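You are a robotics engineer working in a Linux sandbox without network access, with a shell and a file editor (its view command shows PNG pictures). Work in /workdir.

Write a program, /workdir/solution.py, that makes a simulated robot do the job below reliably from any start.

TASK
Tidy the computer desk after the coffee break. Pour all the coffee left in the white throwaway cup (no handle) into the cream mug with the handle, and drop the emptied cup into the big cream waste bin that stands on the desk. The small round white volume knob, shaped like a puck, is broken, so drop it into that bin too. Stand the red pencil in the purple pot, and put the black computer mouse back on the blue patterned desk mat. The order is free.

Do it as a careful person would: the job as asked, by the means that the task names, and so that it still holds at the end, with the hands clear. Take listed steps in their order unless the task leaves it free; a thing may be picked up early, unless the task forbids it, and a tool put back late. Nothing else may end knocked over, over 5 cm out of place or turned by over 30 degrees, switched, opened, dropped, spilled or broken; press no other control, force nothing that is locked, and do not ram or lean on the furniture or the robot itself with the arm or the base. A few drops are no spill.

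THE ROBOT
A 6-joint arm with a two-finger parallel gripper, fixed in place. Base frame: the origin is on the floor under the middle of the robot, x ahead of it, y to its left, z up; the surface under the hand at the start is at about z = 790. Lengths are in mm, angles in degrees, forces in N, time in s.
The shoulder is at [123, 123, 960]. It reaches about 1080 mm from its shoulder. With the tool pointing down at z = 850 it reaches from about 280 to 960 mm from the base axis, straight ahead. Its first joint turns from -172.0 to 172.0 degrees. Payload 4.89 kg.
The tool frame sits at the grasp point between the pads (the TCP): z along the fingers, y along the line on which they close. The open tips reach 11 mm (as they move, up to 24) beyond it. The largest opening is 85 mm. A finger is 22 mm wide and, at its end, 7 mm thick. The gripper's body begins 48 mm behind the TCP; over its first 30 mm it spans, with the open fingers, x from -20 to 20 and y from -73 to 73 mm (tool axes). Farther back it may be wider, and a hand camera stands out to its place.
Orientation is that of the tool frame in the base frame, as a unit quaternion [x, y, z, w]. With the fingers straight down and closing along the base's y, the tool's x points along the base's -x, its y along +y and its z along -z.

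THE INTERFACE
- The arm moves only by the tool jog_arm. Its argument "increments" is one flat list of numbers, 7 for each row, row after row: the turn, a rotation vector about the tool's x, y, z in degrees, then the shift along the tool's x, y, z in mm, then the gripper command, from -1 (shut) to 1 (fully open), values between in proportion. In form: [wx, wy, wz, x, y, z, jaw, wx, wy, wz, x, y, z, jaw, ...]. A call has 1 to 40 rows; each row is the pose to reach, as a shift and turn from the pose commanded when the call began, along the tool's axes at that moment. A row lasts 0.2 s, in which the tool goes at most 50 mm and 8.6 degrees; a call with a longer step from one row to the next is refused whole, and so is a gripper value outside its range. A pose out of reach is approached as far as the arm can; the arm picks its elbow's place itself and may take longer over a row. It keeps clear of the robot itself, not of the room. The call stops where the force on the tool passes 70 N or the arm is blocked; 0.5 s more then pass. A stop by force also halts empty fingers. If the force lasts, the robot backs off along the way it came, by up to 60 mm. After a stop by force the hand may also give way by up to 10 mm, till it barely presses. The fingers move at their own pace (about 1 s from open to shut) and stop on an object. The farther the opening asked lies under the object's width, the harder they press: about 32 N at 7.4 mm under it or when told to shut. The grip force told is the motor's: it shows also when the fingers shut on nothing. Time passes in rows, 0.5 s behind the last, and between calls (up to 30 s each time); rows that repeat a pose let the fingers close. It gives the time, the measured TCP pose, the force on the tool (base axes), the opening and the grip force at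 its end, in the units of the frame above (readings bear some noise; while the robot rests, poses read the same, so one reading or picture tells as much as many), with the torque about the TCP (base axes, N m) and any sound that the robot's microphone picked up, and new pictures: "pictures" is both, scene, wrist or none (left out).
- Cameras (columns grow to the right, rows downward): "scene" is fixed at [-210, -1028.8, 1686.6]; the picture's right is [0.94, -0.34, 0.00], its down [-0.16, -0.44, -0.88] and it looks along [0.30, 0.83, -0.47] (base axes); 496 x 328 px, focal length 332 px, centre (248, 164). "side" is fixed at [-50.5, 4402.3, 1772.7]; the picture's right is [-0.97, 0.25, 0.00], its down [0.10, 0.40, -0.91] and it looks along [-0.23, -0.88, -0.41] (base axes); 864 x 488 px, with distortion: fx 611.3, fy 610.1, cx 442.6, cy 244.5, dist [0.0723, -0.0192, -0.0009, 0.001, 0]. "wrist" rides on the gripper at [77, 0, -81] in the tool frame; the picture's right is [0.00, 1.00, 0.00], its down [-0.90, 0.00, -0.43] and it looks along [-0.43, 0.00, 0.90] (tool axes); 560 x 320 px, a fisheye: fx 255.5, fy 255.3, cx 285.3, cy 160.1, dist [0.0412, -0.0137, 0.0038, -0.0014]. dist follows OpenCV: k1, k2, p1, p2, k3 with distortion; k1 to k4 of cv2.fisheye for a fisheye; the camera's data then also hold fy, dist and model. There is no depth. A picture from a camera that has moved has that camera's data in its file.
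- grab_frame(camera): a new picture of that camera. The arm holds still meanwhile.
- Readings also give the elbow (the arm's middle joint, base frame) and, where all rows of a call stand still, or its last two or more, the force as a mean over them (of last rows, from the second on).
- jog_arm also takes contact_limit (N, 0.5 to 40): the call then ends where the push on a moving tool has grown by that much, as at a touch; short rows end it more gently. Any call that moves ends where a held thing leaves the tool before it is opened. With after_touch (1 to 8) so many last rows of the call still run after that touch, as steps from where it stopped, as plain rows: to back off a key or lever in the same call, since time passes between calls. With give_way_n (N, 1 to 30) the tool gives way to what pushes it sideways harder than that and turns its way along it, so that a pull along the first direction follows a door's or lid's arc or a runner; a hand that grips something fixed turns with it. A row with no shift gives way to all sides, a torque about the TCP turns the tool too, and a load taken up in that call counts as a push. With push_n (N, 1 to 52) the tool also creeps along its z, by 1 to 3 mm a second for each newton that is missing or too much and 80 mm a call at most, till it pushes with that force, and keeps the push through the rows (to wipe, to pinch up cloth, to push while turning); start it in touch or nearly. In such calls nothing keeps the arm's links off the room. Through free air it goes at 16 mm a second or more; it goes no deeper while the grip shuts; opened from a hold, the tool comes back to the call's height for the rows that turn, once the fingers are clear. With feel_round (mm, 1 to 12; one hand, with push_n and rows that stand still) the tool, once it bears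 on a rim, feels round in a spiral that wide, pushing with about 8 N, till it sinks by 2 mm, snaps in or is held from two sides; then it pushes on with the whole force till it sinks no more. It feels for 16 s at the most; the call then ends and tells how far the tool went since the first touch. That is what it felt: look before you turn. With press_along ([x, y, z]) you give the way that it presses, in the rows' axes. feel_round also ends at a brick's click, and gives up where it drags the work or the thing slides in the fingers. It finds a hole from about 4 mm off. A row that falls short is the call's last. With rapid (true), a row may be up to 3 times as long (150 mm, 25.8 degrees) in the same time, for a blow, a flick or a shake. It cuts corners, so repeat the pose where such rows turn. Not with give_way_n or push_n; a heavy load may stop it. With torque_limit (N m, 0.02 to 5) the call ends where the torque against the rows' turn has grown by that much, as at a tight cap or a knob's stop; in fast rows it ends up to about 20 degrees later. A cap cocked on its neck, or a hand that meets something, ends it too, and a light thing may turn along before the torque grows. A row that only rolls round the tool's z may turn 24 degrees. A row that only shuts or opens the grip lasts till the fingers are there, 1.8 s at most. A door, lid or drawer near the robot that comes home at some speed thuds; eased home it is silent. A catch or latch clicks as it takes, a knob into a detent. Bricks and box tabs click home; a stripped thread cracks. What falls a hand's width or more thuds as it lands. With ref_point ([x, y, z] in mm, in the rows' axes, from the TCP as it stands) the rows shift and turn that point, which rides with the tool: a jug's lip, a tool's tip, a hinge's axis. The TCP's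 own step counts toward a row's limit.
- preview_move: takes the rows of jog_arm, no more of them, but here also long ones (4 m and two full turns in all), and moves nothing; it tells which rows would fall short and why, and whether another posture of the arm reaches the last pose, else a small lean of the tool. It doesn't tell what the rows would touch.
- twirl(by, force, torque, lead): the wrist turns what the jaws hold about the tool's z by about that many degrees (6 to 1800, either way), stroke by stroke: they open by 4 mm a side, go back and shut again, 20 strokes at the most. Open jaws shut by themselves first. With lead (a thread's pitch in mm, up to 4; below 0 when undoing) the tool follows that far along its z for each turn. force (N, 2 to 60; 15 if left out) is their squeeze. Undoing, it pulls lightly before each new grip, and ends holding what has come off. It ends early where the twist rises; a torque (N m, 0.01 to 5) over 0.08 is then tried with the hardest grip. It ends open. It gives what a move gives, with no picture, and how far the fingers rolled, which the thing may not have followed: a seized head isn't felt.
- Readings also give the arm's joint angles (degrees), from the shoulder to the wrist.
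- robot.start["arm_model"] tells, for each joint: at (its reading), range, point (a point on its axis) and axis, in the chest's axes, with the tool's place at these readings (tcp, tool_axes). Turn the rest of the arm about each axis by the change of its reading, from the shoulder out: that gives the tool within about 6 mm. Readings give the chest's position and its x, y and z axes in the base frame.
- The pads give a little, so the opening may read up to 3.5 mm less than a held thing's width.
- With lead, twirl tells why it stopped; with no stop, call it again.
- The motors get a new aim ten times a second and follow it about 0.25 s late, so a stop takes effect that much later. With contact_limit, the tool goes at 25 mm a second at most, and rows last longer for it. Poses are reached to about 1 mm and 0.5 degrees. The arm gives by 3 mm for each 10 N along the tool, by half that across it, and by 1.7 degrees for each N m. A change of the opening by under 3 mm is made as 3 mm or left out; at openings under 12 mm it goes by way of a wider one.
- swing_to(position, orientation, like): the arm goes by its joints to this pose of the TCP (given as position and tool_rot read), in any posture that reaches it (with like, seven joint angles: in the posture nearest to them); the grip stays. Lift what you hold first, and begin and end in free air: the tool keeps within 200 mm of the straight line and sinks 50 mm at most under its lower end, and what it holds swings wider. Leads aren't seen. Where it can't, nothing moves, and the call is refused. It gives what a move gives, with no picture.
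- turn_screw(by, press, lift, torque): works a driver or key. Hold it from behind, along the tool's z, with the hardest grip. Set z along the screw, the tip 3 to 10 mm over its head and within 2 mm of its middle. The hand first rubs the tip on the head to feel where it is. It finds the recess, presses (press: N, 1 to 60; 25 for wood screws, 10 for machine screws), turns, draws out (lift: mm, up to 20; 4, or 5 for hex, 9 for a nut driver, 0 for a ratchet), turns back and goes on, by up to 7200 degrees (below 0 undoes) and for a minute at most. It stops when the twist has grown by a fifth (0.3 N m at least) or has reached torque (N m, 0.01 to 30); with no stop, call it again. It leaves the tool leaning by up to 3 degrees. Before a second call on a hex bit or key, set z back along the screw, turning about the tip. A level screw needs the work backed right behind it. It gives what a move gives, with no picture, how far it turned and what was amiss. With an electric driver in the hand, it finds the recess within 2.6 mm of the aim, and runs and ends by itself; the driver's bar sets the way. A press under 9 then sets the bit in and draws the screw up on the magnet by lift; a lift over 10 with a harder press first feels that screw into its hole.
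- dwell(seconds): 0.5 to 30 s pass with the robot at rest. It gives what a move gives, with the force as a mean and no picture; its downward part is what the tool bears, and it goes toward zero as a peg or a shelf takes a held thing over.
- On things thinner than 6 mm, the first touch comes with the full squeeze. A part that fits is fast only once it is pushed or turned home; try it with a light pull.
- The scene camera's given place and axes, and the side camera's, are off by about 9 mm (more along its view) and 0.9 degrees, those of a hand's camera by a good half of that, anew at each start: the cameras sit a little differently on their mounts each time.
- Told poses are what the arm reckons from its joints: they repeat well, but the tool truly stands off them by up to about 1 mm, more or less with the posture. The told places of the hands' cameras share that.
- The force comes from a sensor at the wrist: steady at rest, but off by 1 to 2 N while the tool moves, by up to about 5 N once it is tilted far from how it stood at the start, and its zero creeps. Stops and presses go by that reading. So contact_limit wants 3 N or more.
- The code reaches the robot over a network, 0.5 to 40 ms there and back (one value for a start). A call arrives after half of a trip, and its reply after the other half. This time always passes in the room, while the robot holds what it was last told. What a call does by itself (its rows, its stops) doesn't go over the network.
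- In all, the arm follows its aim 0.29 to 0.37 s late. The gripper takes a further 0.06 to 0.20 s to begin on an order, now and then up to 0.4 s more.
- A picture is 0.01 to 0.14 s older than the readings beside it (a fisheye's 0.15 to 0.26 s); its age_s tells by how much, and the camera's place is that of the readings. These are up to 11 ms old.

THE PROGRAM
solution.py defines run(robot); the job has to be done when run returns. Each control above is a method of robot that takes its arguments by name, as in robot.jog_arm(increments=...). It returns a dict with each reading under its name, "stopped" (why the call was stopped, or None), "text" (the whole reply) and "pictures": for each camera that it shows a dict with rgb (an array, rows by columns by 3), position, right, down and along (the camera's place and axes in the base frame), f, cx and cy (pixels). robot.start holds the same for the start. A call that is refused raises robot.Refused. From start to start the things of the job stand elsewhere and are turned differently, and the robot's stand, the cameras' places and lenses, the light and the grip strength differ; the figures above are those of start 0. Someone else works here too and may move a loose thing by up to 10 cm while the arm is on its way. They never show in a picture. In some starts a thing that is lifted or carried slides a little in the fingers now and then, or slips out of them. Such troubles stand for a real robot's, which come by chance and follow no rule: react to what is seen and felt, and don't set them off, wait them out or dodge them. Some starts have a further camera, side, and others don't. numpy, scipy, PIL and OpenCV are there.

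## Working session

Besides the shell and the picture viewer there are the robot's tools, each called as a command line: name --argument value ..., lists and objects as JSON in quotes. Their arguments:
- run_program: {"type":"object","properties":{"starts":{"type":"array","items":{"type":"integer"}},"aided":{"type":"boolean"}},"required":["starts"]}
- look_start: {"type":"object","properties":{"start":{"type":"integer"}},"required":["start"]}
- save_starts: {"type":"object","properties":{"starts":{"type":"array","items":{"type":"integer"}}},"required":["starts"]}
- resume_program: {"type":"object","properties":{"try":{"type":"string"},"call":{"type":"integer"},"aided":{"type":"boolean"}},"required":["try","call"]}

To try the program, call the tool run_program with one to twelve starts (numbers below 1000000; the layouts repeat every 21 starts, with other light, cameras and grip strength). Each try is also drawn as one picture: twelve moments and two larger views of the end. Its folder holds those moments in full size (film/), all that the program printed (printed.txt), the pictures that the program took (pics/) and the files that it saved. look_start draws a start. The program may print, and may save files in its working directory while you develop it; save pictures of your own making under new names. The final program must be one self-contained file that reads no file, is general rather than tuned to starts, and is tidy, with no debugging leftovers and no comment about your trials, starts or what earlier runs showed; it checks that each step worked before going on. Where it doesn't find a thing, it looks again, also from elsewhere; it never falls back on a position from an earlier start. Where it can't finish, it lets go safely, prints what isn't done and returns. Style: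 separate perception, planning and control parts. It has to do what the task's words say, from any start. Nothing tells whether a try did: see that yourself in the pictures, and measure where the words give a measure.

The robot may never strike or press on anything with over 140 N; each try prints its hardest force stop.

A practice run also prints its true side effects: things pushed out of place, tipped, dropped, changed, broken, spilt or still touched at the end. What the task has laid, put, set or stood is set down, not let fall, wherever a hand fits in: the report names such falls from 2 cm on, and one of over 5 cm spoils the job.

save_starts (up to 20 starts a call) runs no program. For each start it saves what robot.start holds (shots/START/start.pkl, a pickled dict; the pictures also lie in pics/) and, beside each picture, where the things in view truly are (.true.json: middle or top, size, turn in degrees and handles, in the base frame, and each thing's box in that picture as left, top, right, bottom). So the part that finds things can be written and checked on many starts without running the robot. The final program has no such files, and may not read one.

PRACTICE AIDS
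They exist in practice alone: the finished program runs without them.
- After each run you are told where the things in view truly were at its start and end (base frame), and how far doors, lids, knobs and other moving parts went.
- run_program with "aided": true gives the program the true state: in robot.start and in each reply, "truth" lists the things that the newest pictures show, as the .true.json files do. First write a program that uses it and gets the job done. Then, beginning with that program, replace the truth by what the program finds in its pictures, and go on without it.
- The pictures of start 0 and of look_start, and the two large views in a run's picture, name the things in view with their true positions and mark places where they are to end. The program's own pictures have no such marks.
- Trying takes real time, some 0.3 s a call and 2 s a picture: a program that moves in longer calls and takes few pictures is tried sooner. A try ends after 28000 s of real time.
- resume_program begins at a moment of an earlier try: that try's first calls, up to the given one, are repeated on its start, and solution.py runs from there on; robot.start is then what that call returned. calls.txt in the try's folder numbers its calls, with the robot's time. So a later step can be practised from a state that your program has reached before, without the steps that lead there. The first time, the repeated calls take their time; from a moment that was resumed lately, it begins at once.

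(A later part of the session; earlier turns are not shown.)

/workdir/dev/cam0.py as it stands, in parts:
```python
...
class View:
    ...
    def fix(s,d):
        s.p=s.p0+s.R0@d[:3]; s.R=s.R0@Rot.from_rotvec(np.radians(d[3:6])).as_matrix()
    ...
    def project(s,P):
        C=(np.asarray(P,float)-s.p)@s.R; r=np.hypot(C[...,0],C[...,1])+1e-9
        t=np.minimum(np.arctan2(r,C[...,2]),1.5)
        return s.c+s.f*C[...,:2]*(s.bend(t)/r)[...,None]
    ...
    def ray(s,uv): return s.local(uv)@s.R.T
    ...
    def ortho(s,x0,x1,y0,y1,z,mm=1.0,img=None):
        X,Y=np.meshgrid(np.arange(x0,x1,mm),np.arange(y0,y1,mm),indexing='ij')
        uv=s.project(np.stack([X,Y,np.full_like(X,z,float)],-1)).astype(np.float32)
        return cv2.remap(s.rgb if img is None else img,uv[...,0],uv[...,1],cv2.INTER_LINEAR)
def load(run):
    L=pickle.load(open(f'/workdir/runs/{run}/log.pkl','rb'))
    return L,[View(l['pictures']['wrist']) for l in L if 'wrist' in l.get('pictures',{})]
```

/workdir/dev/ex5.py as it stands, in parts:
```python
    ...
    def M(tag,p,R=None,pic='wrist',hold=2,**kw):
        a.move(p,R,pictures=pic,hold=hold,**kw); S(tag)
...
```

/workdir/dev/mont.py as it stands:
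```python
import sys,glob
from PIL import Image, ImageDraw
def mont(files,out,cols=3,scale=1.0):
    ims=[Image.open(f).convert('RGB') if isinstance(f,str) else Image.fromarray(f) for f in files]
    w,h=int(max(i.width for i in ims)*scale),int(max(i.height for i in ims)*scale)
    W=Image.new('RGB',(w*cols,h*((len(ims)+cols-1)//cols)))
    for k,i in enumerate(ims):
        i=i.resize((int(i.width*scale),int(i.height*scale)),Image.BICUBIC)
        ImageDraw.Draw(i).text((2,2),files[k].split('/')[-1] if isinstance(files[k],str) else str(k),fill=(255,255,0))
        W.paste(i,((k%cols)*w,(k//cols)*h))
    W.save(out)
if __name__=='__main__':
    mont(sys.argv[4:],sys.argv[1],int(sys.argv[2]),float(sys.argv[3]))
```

```bash
cd /workdir; cat > dev/t.py <<'E'
import sys,time,json,glob; sys.path.insert(0,'dev')
from cam0 import *
from mont import mont
np.set_printoptions(linewidth=200,suppress=True,precision=2)
def feats(rgb):
    g=cv2.GaussianBlur(rgb.astype(np.float32),(0,0),1.5)+4
    lr=np.log(g[...,0]/g[...,2])
    h=cv2.GaussianBlur(rgb.astype(np.float32),(0,0),0.7)+4
    vio=(np.minimum(h[...,0]-h[...,1],0.35*(h[...,2]-h[...,1])))/(h[...,2]+10)
    vio2=np.log(h[...,2]/h[...,1])+2*np.minimum(np.log(h[...,0]/h[...,1]),0.15)
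    cm=lambda a,lo,hi: cv2.applyColorMap(np.clip((a-lo)/(hi-lo)*255,0,255).astype(np.uint8),cv2.COLORMAP_TURBO)[...,::-1]
    return [rgb,cm(lr,-0.2,0.45),cm(vio2,0.5,1.8)]
out=[]
L,V=load('011_start2')
for i in (2,3,4,44): out+=feats(V[i].rgb)
for s in (9,15):
    st=pickle.load(open(f'shots/{s}/start.pkl','rb')); out+=feats(st['pictures']['wrist']['rgb'])
mont(out,'view/a.png',3)
for v in V[:8]+V[20:26]:
    P=np.array([[x,y,0] for x in range(-200,500,20) for y in range(250,900,20)],float); uv=np.round(v.project(P)).astype(int); uv=uv[(uv[:,0]>=0)&(uv[:,0]<560)&(uv[:,1]>=0)&(uv[:,1]<200)]
    if len(uv)>100: c=np.median(v.rgb[uv[:,1],uv[:,0]],0); print(c,np.log(c[0]/c[2]))
E
python3 dev/t.py
```

```text
[144. 140. 135.] 0.06453852113757116
[144. 141. 149.] -0.03413300636945847
[156. 156. 165.] -0.056089466651043585
[158. 157. 169.] -0.06730368189610667
[151. 167. 189.] -0.22446717824471804
[24. 23. 21.] 0.13353139262452257
[ 75. 108. 194.] -0.9503700455270176
[ 79. 151. 232.] -1.0772895191992884
[ 85.  97. 180.] -0.750305594399894
[ 85.  88. 170.] -0.6931471805599453
[ 85.  75. 155.] -0.6007738604289302
```

View /workdir/view/a.png

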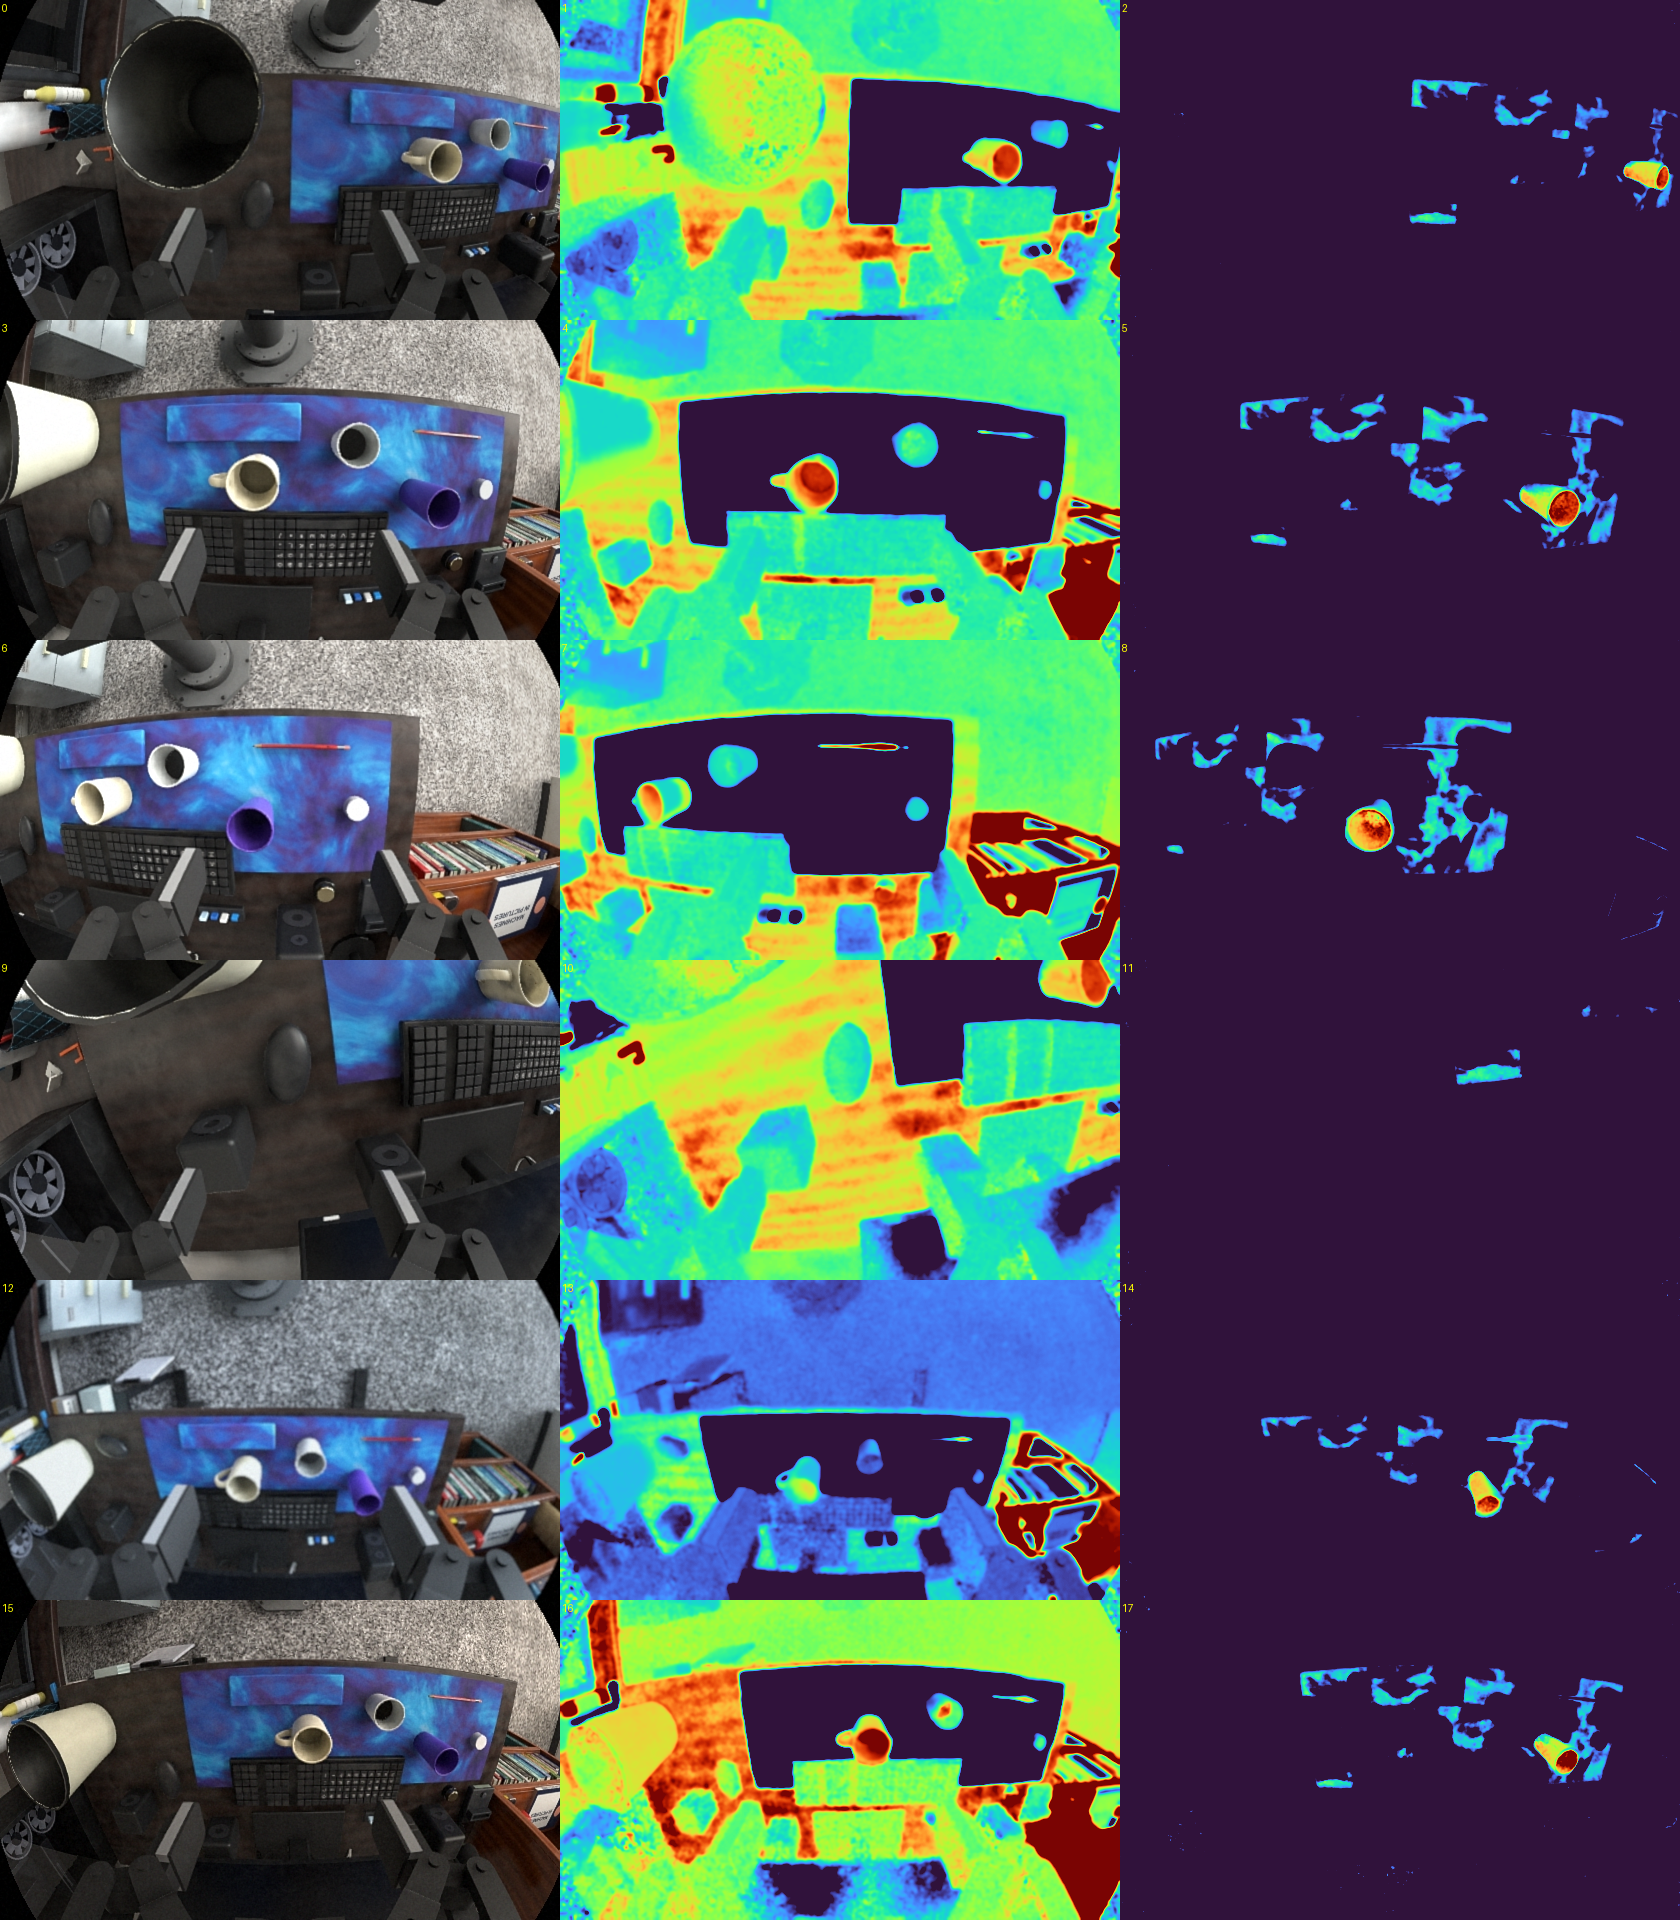

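```bash
cd /workdir; cat > dev/t.py <<'E'
import sys,time,json,glob; sys.path.insert(0,'dev')
from cam0 import *
from mont import mont
from PIL import Image
L,V=load('004_start0')
d=np.load('dev/cal4.npy')
for v in V: v.fix(d)
# pencil profile, shelf corner, speaker
o=V[8].ortho(435,475,385,585,797,0.15); Image.fromarray(o).save('view/a.png')
def tri(obs):
    A=np.zeros((3,3));b=np.zeros(3)
    for i,uv in obs:
        r=V[i].ray(np.array(uv,float)); M=np.eye(3)-np.outer(r,r); A+=M; b+=M@V[i].p
    return np.linalg.solve(A,b).round()
print('shelf side front edge, at shelf board', tri([(14,(912-560,550-320+12)),(15,(1378-1120,557-320))]), tri([(14,(908-560,442-320)),(15,(1378-1120,402-320))]))
print('monitor lower left', tri([(14,(778-560,482-320)),(15,(1215-1120,425-320)),(16,(403,820-640))]),'lower right',tri([(16,(120,818-640)),(17,(893-560,800-640))]))
print('mic top',tri([(14,(828-560,553-320)),(15,(1278-1120,530-320))]))
o1=V[12].ortho(500,680,-400,-220,802,0.4);o2=V[11].ortho(500,680,-400,-220,802,0.4);o3=V[3].ortho(500,680,-400,-220,802,0.4)
mont([(255*(x/255.)**0.5).astype(np.uint8) for x in (o1,o2,o3)],'view/b.png',3)
E
python3 dev/t.py
```

```text
shelf side front edge, at shelf board [ 841.  745. 1105.] [757. 671. 793.]
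monitor lower left [844. 371. 922.] lower right [ 870. -314.  919.]
mic top [ 985.  562. 1064.]
```

View /workdir/view/a.png

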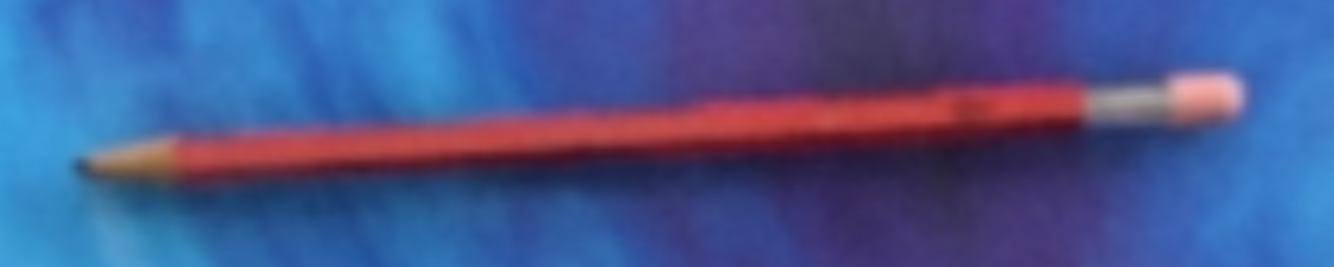

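```bash
cd /workdir; ls; ls parts dev runs; cat parts/00_head.py parts/10_geometry.py
```

```text
dev
parts
pics
runs
shots
solution.py
start0
view
dev:
base0.py
cal4.npy
cam0.py
ex1.py
ex2.py
ex3.py
ex4.py
ex5.py
mont.py
t.py
tab.py

parts:
00_head.py
10_geometry.py

runs:
003_start0
004_start0
005_start0
006_start0
007_start0
008_start0
009_start20
010_start1
011_start2
"""Tidy the computer desk after the coffee break.

The knob goes into the bin, the coffee into the mug and the emptied cup into the bin, the pencil
into the pot and the mouse onto the mat. Everything is found with the wrist camera.

Parts: geometry (poses, shapes, the arm), perception (pictures to poses), planning (poses to
paths), control (paths to robot calls) and the job itself. Lengths are in mm, angles in degrees,
poses are 4 x 4 matrices in the base frame.
"""
from dataclasses import dataclass, field, replace
from functools import cached_property
from itertools import product

import cv2
import numpy as np
from scipy import ndimage
from scipy.optimize import least_squares
from scipy.spatial.transform import Rotation, Slerp


class Trouble(Exception):
    """An attempt went wrong; it may be worth another."""


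class Dropped(Trouble):
    """The thing in the hand is gone."""


# --------------------------------------------------------------------------------------------------
# Geometry
# --------------------------------------------------------------------------------------------------

X, Y, UP = np.eye(3)


def unit(v):
    return v / (np.linalg.norm(v, axis=-1, keepdims=True) + 1e-12)


def heading(angle):
    return np.array([np.cos(np.radians(angle)), np.sin(np.radians(angle)), 0.0])


def bearing(v):
    return np.degrees(np.arctan2(v[1], v[0]))


def wrap(angle, period=360.0):
    return (angle + period / 2) % period - period / 2


def turn(axis, angle):
    return Rotation.from_rotvec(np.radians(angle) * np.asarray(axis, float)).as_matrix()


def pose(place=(0, 0, 0), axes=np.eye(3)):
    result = np.eye(4)
    result[:3, :3], result[:3, 3] = axes, place
    return result


def shifted(start, by):
    return pose(start[:3, 3] + by, start[:3, :3])


def apply(frame, points):
    return np.asarray(points, float) @ frame[:3, :3].T + frame[:3, 3]


def gap(a, b):
    """The distance and the angle between two poses."""
    cosine = (np.trace(a[:3, :3].T @ b[:3, :3]) - 1) / 2
    return np.linalg.norm(a[:3, 3] - b[:3, 3]), np.degrees(np.arccos(np.clip(cosine, -1, 1)))


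def ring(radius, height, count):
    angles = np.linspace(0, 2 * np.pi, count, endpoint=False)
    return np.c_[radius * np.cos(angles), radius * np.sin(angles), np.full(count, float(height))]


@dataclass(frozen=True)
class Cone:
    """A round body about its z axis, with the origin in the middle of its foot."""
    foot: float
    top: float
    height: float

    def radius(self, level):
        return self.foot + (self.top - self.foot) * level / self.height

    @cached_property
    def hull(self):
        return np.r_[ring(self.foot, 0, 48), ring(self.top, self.height, 48)]

    @cached_property
    def balls(self):
        if self.top < 10:
            return np.array([[0, 0, z, self.top] for z in np.linspace(0, self.height, 16)])
        rings = [ring(self.radius(z) - 4, z, 12) for z in np.linspace(4, self.height - 4, 5)]
        return np.c_[np.vstack(rings), np.full(60, 4.0)]

    def distance(self, points):
        """From points to the wall; the top counts as open."""
        offset = np.stack([np.hypot(points[..., 0], points[..., 1]) - self.foot, points[..., 2]], -1)
        wall = np.array([self.top - self.foot, self.height])
        along = np.clip(offset @ wall / (wall @ wall), 0, 1)
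        return np.linalg.norm(offset - along[..., None] * wall, axis=-1)


@dataclass(frozen=True)
class Dome:
    """A flattened egg that is long along x, with the origin in the middle of its underside."""
    length: float
    width: float
    height: float
    waist: float

    @cached_property
    def hull(self):
        levels = [(0.8, 0.0)] + [(np.cos(a), self.waist + (self.height - self.waist) * np.sin(a))
                                 for a in np.radians([0, 15, 30, 45, 60, 75, 88])]
        points = np.vstack([ring(size, z, 48) for size, z in levels])
        return points * [self.length / 2, self.width / 2, 1]

    @cached_property
    def balls(self):
        radius = self.height / 2
        spots = ring(1, radius, 12) * [self.length / 2 - radius, self.width / 2 - radius, 1]
        return np.c_[spots, np.full(12, radius)]

    def distance(self, points):
        offsets = points[..., None, :] - self.balls[:, :3]
        return (np.linalg.norm(offsets, axis=-1) - self.balls[:, 3]).min(-1)


@dataclass(frozen=True)
class Block:
    """A box with the origin in the middle of its underside."""
    length: float
    width: float
    height: float

    def distance(self, points):
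        half = np.array([self.length, self.width, self.height]) / 2
        outside = np.abs(points - half * UP) - half
        return np.linalg.norm(np.maximum(outside, 0), axis=-1) + np.minimum(outside.max(-1), 0)


@dataclass(frozen=True, eq=False)
class Thing:
    name: str
    shape: object
    pose: np.ndarray

    @property
    def foot(self):
        return self.pose[:3, 3]

    @property
    def axis(self):
        return self.pose[:3, 2]

    @property
    def middle(self):
        return self.foot + self.axis * self.shape.height / 2

    @property
    def top(self):
        return self.foot + self.axis * self.shape.height

    @property
    def upright(self):
        return self.axis[2] > 0.9

    def moved(self, by):
        return replace(self, pose=by @ self.pose)

    def local(self, points):
        return (points - self.foot) @ self.pose[:3, :3]

    def distance(self, points):
        return self.shape.distance(self.local(points))


SHAPES = {
    "knob": Cone(21, 21, 28),
    "cup": Cone(29, 35, 80),
    "mug": Cone(39, 39, 95),
    "pot": Cone(28.5, 32.5, 118),
    "bin": Cone(76, 100, 235),
    "pencil": Cone(4, 4, 172),
    "mouse": Dome(116, 66, 37, 12),
}
HANDLE = Block(40, 16, 88)
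MAT = Block(300, 840, 3)
POT_FLOOR = 4.0


@dataclass
class Desk:
    """What is known of the desk. The mat's x axis points away from the robot."""
    mat: Thing
    things: dict = field(default_factory=dict)

    def level(self, place):
        """The height of the surface at a place."""
        on_mat = (np.abs(self.mat.local(np.r_[place[:2], 0])[:2]) < [MAT.length / 2, MAT.width / 2]).all()
        return self.mat.foot[2] + MAT.height * on_mat

    def at(self, ahead, left, up=0.0):
        """A point given from the middle of the mat."""
        return apply(self.mat.pose, [ahead, left, up])


# The hand. Its camera sits on the tool's +x side.

FULL_OPENING = 85.0
FINGER_WIDTH = 22.0
CAMERA_PLACE = np.array([77.0, 0.0, -81.0])
CAMERA_LEAN = 25.4


def hand_axes(facing, lean=0.0, bank=0.0):
    """Tool axes: fingers down with the camera towards `facing`, then swung that way by `lean`
    and sideways by `bank`."""
    return turn(UP, facing) @ turn(X, bank) @ turn(Y, -lean) @ np.diag([1.0, -1.0, -1.0])


def fingertip(opening):
    """How far the tips reach beyond the TCP."""
    return 11 + 13 * (1 - (min(opening, FULL_OPENING) / FULL_OPENING) ** 2.6)


def finger_balls(opening):
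    tip, half = fingertip(opening), opening / 2
    return np.array([[x, side * (half + 4), tip - back, 5.0]
                     for side in (-1, 1) for x in (-6, 6) for back in (5, 15, 25, 35)])


def hand_balls(opening):
    tip, half = fingertip(opening), opening / 2
    balls = [[0, 0, z, 41.0] for z in (-112, -140, -170, -205, -242, -265)]
    balls += [[83, 0, -93, 22.0], [56, 0, -104, 17.0]]
    for side in (-1, 1):
        balls += [[x, side * (half + 14), tip - 48, 13.0] for x in (-7, 7)]
        balls += [[0, side * 51, -68, 22.0], [0, side * 48, -90, 22.0], [0, side * 18, -69, 21.0]]
    return np.array(balls)


class Kinematics:
    """The six-joint arm in its elbow-up posture, sized from the robot's own description."""

    def __init__(self, start):
        model = start["arm_model"]
        used = [k for k, (low, high) in enumerate(model["range"]) if high > low]
        self.limits = np.array(model["range"])[used]
        base, shoulder, elbow, wrist, wrist_2, wrist_3 = np.array(model["point"])[used]
        across = np.array(model["axis"][used[1]])
        self.base = base + start["chest position"]
        self.shoulder_offset = (shoulder - base) @ across
        self.wrist_offset = (wrist_2 - base) @ across
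        self.upper_arm = np.linalg.norm(np.cross(elbow - shoulder, across))
        self.forearm = np.linalg.norm(np.cross(wrist - elbow, across))
        self.wrist_link = np.linalg.norm(np.cross(wrist_3 - wrist_2, model["axis"][used[5]]))
        self.tool_length = (model["tcp"] - wrist_2) @ model["axis"][used[5]]

    @staticmethod
    def _plane(swivel):
        zero = np.zeros_like(swivel)
        return (np.stack([np.cos(swivel), np.sin(swivel), zero], -1),
                np.stack([-np.sin(swivel), np.cos(swivel), zero], -1))

    def joints(self, poses):
        """Joint angles for N poses; NaN where a pose is out of reach."""
        x, z = poses[:, :3, 0], poses[:, :3, 2]
        centre = poses[:, :3, 3] - self.tool_length * z - self.base
        with np.errstate(invalid="ignore"):
            swivel = np.arctan2(centre[:, 1], centre[:, 0])
            swivel -= np.arcsin(self.wrist_offset / np.hypot(centre[:, 0], centre[:, 1]))
            out, across = self._plane(swivel)
            link = unit(np.cross(z, across))
            wrist = centre - self.wrist_link * link
            reach, rise = (wrist * out).sum(1), wrist[:, 2]
            a, b = self.upper_arm, self.forearm
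            elbow = np.arccos((reach ** 2 + rise ** 2 - a * a - b * b) / (2 * a * b))
            side = np.arccos((z * across).sum(1))
        shoulder = np.arctan2(reach, rise) - np.arctan2(b * np.sin(elbow), a + b * np.cos(elbow))
        bend = shoulder + elbow - np.arctan2(-link[:, 2], (link * out).sum(1))
        roll = np.arctan2((np.cross(x, link) * z).sum(1), -(link * x).sum(1))
        angles = np.degrees(np.stack([swivel, shoulder, elbow, bend, side, roll], 1))
        middle = self.limits.mean(1)
        return middle + wrap(angles - middle)

    def _chain(self, angles):
        swivel, shoulder, elbow, bend = np.radians(angles[:, :4]).T
        out, across = self._plane(swivel)

        def pointing(from_vertical):
            return np.sin(from_vertical)[:, None] * out + np.cos(from_vertical)[:, None] * UP

        elbow_place = self.base + self.upper_arm * pointing(shoulder)
        wrist_place = elbow_place + self.forearm * pointing(shoulder + elbow)
        return across, elbow_place, wrist_place, pointing(shoulder + elbow - bend + np.pi / 2)

    def poses(self, angles):
        across, _, wrist, link = self._chain(angles)
        side, roll = np.radians(angles[:, 4:5]), np.radians(angles[:, 5:6])
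        z = np.sin(side) * np.cross(across, link) + np.cos(side) * across
        x = -link * np.cos(roll) + np.cross(link, z) * np.sin(roll)
        place = wrist + self.wrist_offset * across + self.wrist_link * link + self.tool_length * z
        result = np.tile(np.eye(4), (len(angles), 1, 1))
        result[:, :3] = np.stack([x, np.cross(z, x), z, place], -1)
        return result

    def link_balls(self, angles):
        """Balls round the long links and round the wrist: two pairs of centres and radii."""
        across, elbow, wrist, link = self._chain(angles)
        aside = self.shoulder_offset * across
        links = [(self.base + aside + share * (elbow - self.base), 58) for share in np.linspace(0, 1, 7)]
        links += [(elbow, 62)] + [(elbow + share * (wrist - elbow), 45) for share in np.linspace(0.15, 1, 11)]
        wrists = [(wrist + step * across, 45) for step in (-25, 35, 80)]
        wrists += [(wrist + self.wrist_offset * across + step * link, 44) for step in (-25, 15, 55)]
        return [(np.stack([centre for centre, _ in group], 1), np.array([radius for _, radius in group], float))
                for group in (links, wrists)]
```

```bash
cd /workdir; cat dev/cam0.py dev/mont.py dev/base0.py dev/ex5.py
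```

```text
import numpy as np, cv2, pickle
from scipy.spatial.transform import Rotation as Rot
from scipy.optimize import least_squares
class View:
    def __init__(s,pic):
        s.rgb=pic['rgb']; s.p0=np.array(pic['position'],float)
        M=np.c_[pic['right'],pic['down'],pic['along']]; U,_,V=np.linalg.svd(M); s.R0=U@V
        s.f=np.array([pic['f'],pic.get('fy',pic['f'])]); s.c=np.array([pic['cx'],pic['cy']]); s.k=np.array(pic.get('dist',[0,0,0,0]))
        s.fix(np.zeros(6))
    def fix(s,d):
        s.p=s.p0+s.R0@d[:3]; s.R=s.R0@Rot.from_rotvec(np.radians(d[3:6])).as_matrix()
    def bend(s,t):
        t2=t*t;k=s.k; return t*(1+t2*(k[0]+t2*(k[1]+t2*(k[2]+t2*k[3]))))
    def project(s,P):
        C=(np.asarray(P,float)-s.p)@s.R; r=np.hypot(C[...,0],C[...,1])+1e-9
        t=np.minimum(np.arctan2(r,C[...,2]),1.5)
        return s.c+s.f*C[...,:2]*(s.bend(t)/r)[...,None]
    def local(s,uv):
        m=(np.asarray(uv,float)-s.c)/s.f; rd=np.hypot(m[...,0],m[...,1])+1e-9
        T=np.linspace(0,1.5,600); t=np.interp(rd,s.bend(T),T)
        return np.concatenate([m*(np.sin(t)/rd)[...,None],np.cos(t)[...,None]],-1)
    def ray(s,uv): return s.local(uv)@s.R.T
    def hit(s,uv,z):
        d=s.ray(uv); return s.p+d*((z-s.p[2])/d[...,2])[...,None]
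    def ortho(s,x0,x1,y0,y1,z,mm=1.0,img=None):
        X,Y=np.meshgrid(np.arange(x0,x1,mm),np.arange(y0,y1,mm),indexing='ij')
        uv=s.project(np.stack([X,Y,np.full_like(X,z,float)],-1)).astype(np.float32)
        return cv2.remap(s.rgb if img is None else img,uv[...,0],uv[...,1],cv2.INTER_LINEAR)
def load(run):
    L=pickle.load(open(f'/workdir/runs/{run}/log.pkl','rb'))
    return L,[View(l['pictures']['wrist']) for l in L if 'wrist' in l.get('pictures',{})]
import sys,glob
from PIL import Image, ImageDraw
def mont(files,out,cols=3,scale=1.0):
    ims=[Image.open(f).convert('RGB') if isinstance(f,str) else Image.fromarray(f) for f in files]
    w,h=int(max(i.width for i in ims)*scale),int(max(i.height for i in ims)*scale)
    W=Image.new('RGB',(w*cols,h*((len(ims)+cols-1)//cols)))
    for k,i in enumerate(ims):
        i=i.resize((int(i.width*scale),int(i.height*scale)),Image.BICUBIC)
        ImageDraw.Draw(i).text((2,2),files[k].split('/')[-1] if isinstance(files[k],str) else str(k),fill=(255,255,0))
        W.paste(i,((k%cols)*w,(k//cols)*h))
    W.save(out)
if __name__=='__main__':
    mont(sys.argv[4:],sys.argv[1],int(sys.argv[2]),float(sys.argv[3]))
import pickle, time
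import numpy as np, cv2
from scipy.spatial.transform import Rotation as Rot, Slerp

def rotm(axis, deg):
    a=np.asarray(axis,float); return Rot.from_rotvec(a/np.linalg.norm(a)*np.radians(deg)).as_matrix()
DOWN=np.diag([-1.,1.,-1.])
def tool(yaw=0,pitch=0,roll=0):
    """pitch>0: fingers lean to point along heading yaw; camera stays on the trailing side at roll 0"""
    return rotm([0,0,1],yaw)@rotm([0,1,0],-pitch)@DOWN@rotm([0,0,1],roll)
class Arm:
    def __init__(s,robot):
        s.r=robot; s.last=robot.start; s.jaw=1.0; s.log=[]
    @property
    def p(s): return np.array(s.last['position'],float)
    @property
    def R(s): return Rot.from_quat(s.last['tool_rot']).as_matrix()
    def call(s,poses,**kw):
        p0,R0=s.p,s.R; rows=[]
        for q in poses:
            j=q[2] if len(q)>2 else s.jaw
            rows+=list(np.degrees(Rot.from_matrix(R0.T@q[1]).as_rotvec()))+list(R0.T@(q[0]-p0))+[j]
        s.jaw=j
        s.last=s.r.jog_arm(increments=[float(x) for x in rows],**kw)
        s.log.append(s.last)
        if s.last['stopped']: print('STOP',s.last['stopped'])
        return s.last
    def move(s,p,R=None,step=40,turn=7,hold=1,**kw):
        p=np.array(p,float); R=s.R if R is None else R
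        p0,R0=s.p,s.R
        rv=Rot.from_matrix(R0.T@R).as_rotvec()
        n=int(max(1,np.ceil(np.linalg.norm(p-p0)/step),np.ceil(np.degrees(np.linalg.norm(rv))/turn)))
        P=[(p0+(p-p0)*k/n,R0@Rot.from_rotvec(rv*k/n).as_matrix()) for k in range(1,n+1)]+[(p,R)]*hold
        pic=kw.pop('pictures',None)
        while P:
            c,P=P[:40],P[40:]
            k=dict(kw)
            if not P and pic: k['pictures']=pic
            r=s.call(c,**k)
            if r['stopped']: break
        return r
    def grip(s,w,**kw):
        return s.call([(s.p,s.R,float(np.clip(w/85*2-1,-1,1)))],**kw)
    def show(s,tag=''):
        l=s.last; print(tag,'t',l['time_s'],'p',l['position'],'F',l['wrist_force'],'T',l['torque'],'w',l['width'],'g',l['grip_force'],'q',l['joint angles'],l['stopped'])

L2,L3,D4,D5,D6=425.,392.,134.,100.,242.
BASE=np.array([60.,0,960.])
Z=np.array([0,0,1.])
def ik(p,R,flip=1):
    z=R[:,2]; w=p-D6*z-BASE; r=np.hypot(w[0],w[1])
    t1=np.arctan2(w[1],w[0])-np.arcsin(D4/r)
    u=np.array([np.cos(t1),np.sin(t1),0]); n=np.array([-u[1],u[0],0])
    t6=flip*np.arccos(np.clip(z@n,-1,1)); a=-np.cross(n,z)/np.sin(t6)
    phi=np.arctan2(-a[2],a@u); w1=w-D5*a; x,h=w1@u,w1[2]
    c=(x*x+h*h-L2**2-L3**2)/(2*L2*L3); t4=np.arccos(c)
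    t2=np.arctan2(x,h)-np.arctan2(L3*np.sin(t4),L2+L3*c)
    t5=(t2+t4-phi+np.radians(76))%(2*np.pi)-np.radians(76)
    t7=np.arctan2(np.cross(-a,R[:,0])@z,-a@R[:,0])
    return np.degrees([t1,t2,t4,t5,t6,t7])
def fk(q):
    t1,t2,t4,t5,t6,t7=np.radians(q)
    u=np.array([np.cos(t1),np.sin(t1),0]); n=np.array([-u[1],u[0],0])
    phi=t2+t4-t5; a=np.cos(phi)*u-np.sin(phi)*Z; b=-np.cos(phi)*Z-np.sin(phi)*u
    z=np.sin(t6)*b+np.cos(t6)*n
    w=BASE+L2*(np.sin(t2)*u+np.cos(t2)*Z)+L3*(np.sin(t2+t4)*u+np.cos(t2+t4)*Z)+D4*n+D5*a
    x=-a*np.cos(t7)+np.cross(z,-a)*np.sin(t7)
    return w+D6*z,np.c_[x,np.cross(z,x),z]
def jmove(a,p,R,hold=2,step=40,turn=7,**kw):
    p=np.array(p,float)
    q0=ik(a.p,a.R); q1=ik(p,R)
    n=1
    while True:
        P=[fk(q0+(q1-q0)*k/n) for k in range(n+1)]
        if all(np.linalg.norm(A[0]-B[0])<=step and np.degrees(Rot.from_matrix(A[1].T@B[1]).magnitude())<=turn for A,B in zip(P,P[1:])): break
        n+=1
    P=P[1:]+[(p,R)]*hold
    pic=kw.pop('pictures',None)
    while P:
        c,P=P[:40],P[40:]
        k=dict(kw)
        if not P and pic: k['pictures']=pic
        r=a.call(c,**k)
        if r['stopped']: break
    return r
NAMES=['mixing cup','mug','volume knob','pencil','printed pot','computer mouse','cream waste bin']
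K={}
def upd(a,tag=''):
    l=a.last
    for t in l.get('truth',[]):
        if t['name'] in NAMES+['desk mat']:
            c=np.array(t.get('centre',t.get('top'))); o=K.get(t['name'])
            if o is not None and (np.linalg.norm((c-o['c'])[:2])>2 or abs(t.get('tilt',0)-o.get('tilt',0))>2):
                print(f"   [{tag}] {t['name']} {c} yaw {t['yaw']} tilt {t.get('tilt')}  rel {np.round(a.R.T@(c-a.p),1)}")
            K[t['name']]=dict(t,c=c)
def hv(d): return np.array([np.cos(np.radians(d)),np.sin(np.radians(d)),0])
def tip(w): return 11+13*(1-(w/85)**2.6)
def run(robot):
    a=Arm(robot); upd(a)
    def J(tag,p,R,pic='wrist',**kw):
        jmove(a,p,R,pictures=pic,**kw); S(tag)
    def M(tag,p,R=None,pic='wrist',hold=2,**kw):
        a.move(p,R,pictures=pic,hold=hold,**kw); S(tag)
    def S(tag):
        l=a.last; print(tag,l['time_s'],l['position'],'w',l['width'],'g',l['grip_force'],l['stopped'] or '', [x for x in l if x not in robot.start and x not in('mean force',"joints allow a turn about the tool's z of")]); upd(a,tag)
    def near(name,f):
        for k in range(3):
            c=K[name]['c'].copy(); f()
            if np.linalg.norm((K[name]['c']-c)[:2])<3: return
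    def drop(R):
        b=K['cream waste bin']['c']
        M('up',[a.p[0],a.p[1],1000]); J('tobin',[b[0],b[1]+200,1130],R)
        b=K['cream waste bin']['c']
        M('over',[b[0],b[1],1120]); M('in',[b[0],b[1],1020],pic=None); a.grip(85); S('open'); M('out',[b[0],b[1],1150])
        J('lookbin',[b[0],b[1]-60,1180],tool(-90,-15,180))
        J('back',[b[0],b[1]+250,1180],tool(-90,0,180),pic=None)
    try:
        J('s1',[520,-380,1200],tool(90,-10)); J('s2',[520,-250,1200],tool(0,-15));J('s3',[520,100,1150],tool(0,-15));J('s4',[520,400,1150],tool(0,-15));J('s5',[520,330,1150],tool(-90,-15))
        psi,al=-72,28
        R=tool(psi,90-al,180); fw=hv(psi); side=np.cross(Z,fw)
        G=lambda: np.array([*K['mixing cup']['c'][:2],845.])-3*fw
        near('mixing cup',lambda:J('cup look',G()-60*R[:,2]+120*Z,R))
        near('mixing cup',lambda:M('cup pre',G()-60*R[:,2],R))
        g=G(); M('cup at',g,R,step=15); a.grip(58); S('grip')
        M('lift',g+30*Z,R,step=8)
        lt=R.T@(np.array([*K['mixing cup']['c'][:2],873])+35*fw-g)
        def pose(th):
            m=K['mug']; mug=m['c']-19*hv(m['yaw']); mug[2]=888
            Rt=rotm(side,th)@R
            return mug-12*fw+(10+min(85,27/np.tan(np.radians(min(th+4,90)))))*Z-Rt@lt,Rt
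        p,_=pose(0); M('lift2',[g[0],g[1],p[2]],R,step=12); M('carry',p,R,step=12)
        th=0
        for t1 in (36,80,114):
            a.call([pose(t) for t in np.arange(th+2,t1+.1,2)]+[pose(t1)]*3,pictures='wrist'); th=t1; S(f'tilt {t1}')
        a.call([pose(t) for t in np.arange(110,29,-5)]+[pose(30)]*2,pictures='wrist'); S('back')
        drop(tool(-90,30,180))
        # knob
        R=tool(-20,0); G=lambda: np.array([*K['volume knob']['c'][:2],816.])
        a.grip(65)
        near('volume knob',lambda:J('knob look',G()+170*Z,R)); near('volume knob',lambda:M('knob pre',G()+60*Z,R))
        M('knob at',G(),R,step=10,contact_limit=8); a.grip(0); S('grip'); M('lift',G()+40*Z,step=10)
        drop(tool(-90,0,180))
        # pencil
        be=40; a.grip(24)
        def PG():
            t=K['pencil']; fw=hv(t['yaw']); R=tool(t['yaw'],90-be,180)
            corner=np.array([*t['c'][:2],793.])-54*fw
            return corner-R@np.array([-11,0,24.]),R
        near('pencil',lambda:J('pen look',PG()[0]+150*Z,PG()[1])); near('pencil',lambda:M('pen pre',PG()[0]+40*Z,PG()[1]))
        g,R=PG(); M('pen 6',g+6*Z,R,step=10,pic=None); M('pen touch',g-5*Z,R,step=1,contact_limit=4,pic=None); print('touch at',a.p-g,a.last['wrist_force'])
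        M('ease',g+0.5*Z,R,pic=None); print(a.p-g,a.last['wrist_force']); a.grip(0,pictures='wrist'); S('grip')
        t=K['pencil']; fw=hv(t['yaw']); tipT=a.R.T@(t['c']+86*fw-a.p)
        M('lift',g+30*Z,step=8); M('lift2',g+200*Z)
        R=tool(60,be,0)
        def over(h): return np.array([*K['printed pot']['c'][:2],h])-R@tipT
        J('turn',over(960),R); M('above',over(925),R); M('ins',over(815),R,step=10,contact_limit=6); M('floor',over(790),R,step=1.5,contact_limit=3.5); print('touch',a.p+a.R@tipT)
        a.grip(30,pictures='wrist'); S('open'); M('away',a.p-70*R[:,2]); M('up',a.p+100*Z); a.grip(85)
        # mouse
        def MG():
            t=K['computer mouse']; y=(t['yaw']+90+90+30)%180-90-30
            return np.array([*t['c'][:2],811.]),tool(y,0)
        J('via',[500,0,1100],tool(0,0),pic=None)
        near('computer mouse',lambda:J('m look',MG()[0]+260*Z,MG()[1])); near('computer mouse',lambda:M('m pre',MG()[0]+70*Z,MG()[1]))
        g,R=MG(); M('m at',g,R,step=10,contact_limit=8); a.grip(0); S('grip'); M('lift',g+40*Z,step=10)
        m=K['desk mat']; q=m['c']+hv(m['yaw']+90)*360; q[2]=814
        J('m carry',q+40*Z,tool(0,0)); M('m down',q-10*Z,step=2,contact_limit=4); a.grip(85); S('open'); M('up',q+150*Z)
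        J('end',[520,100,1150],tool(0,-15))
    finally:
        pickle.dump([robot.start]+a.log,open('log.pkl','wb'))
```

```bash
cd /workdir; python3 dev/mont.py view/a.png 3 1 shots/{0,1,2,3,4,5,6,7,8,9,10,11}/pics/*wrist.png; ls runs/004_start0/pics | head -30; ls runs/011_start2/pics | head -5; python3 dev/mont.py view/b.png 3 1 $(ls runs/004_start0/pics/*wrist.png | head -18)
```

```text
000_scene.json
000_scene.png
000_side.json
000_side.png
000_wrist.json
000_wrist.png
001_wrist.json
001_wrist.png
002_wrist.json
002_wrist.png
003_wrist.json
003_wrist.png
005_wrist.json
005_wrist.png
006_wrist.json
006_wrist.png
008_wrist.json
008_wrist.png
010_wrist.json
010_wrist.png
011_wrist.json
011_wrist.png
013_wrist.json
013_wrist.png
014_wrist.json
014_wrist.png
015_wrist.json
015_wrist.png
017_wrist.json
017_wrist.png
000_scene.json
000_scene.png
000_side.json
000_side.png
000_wrist.json
```

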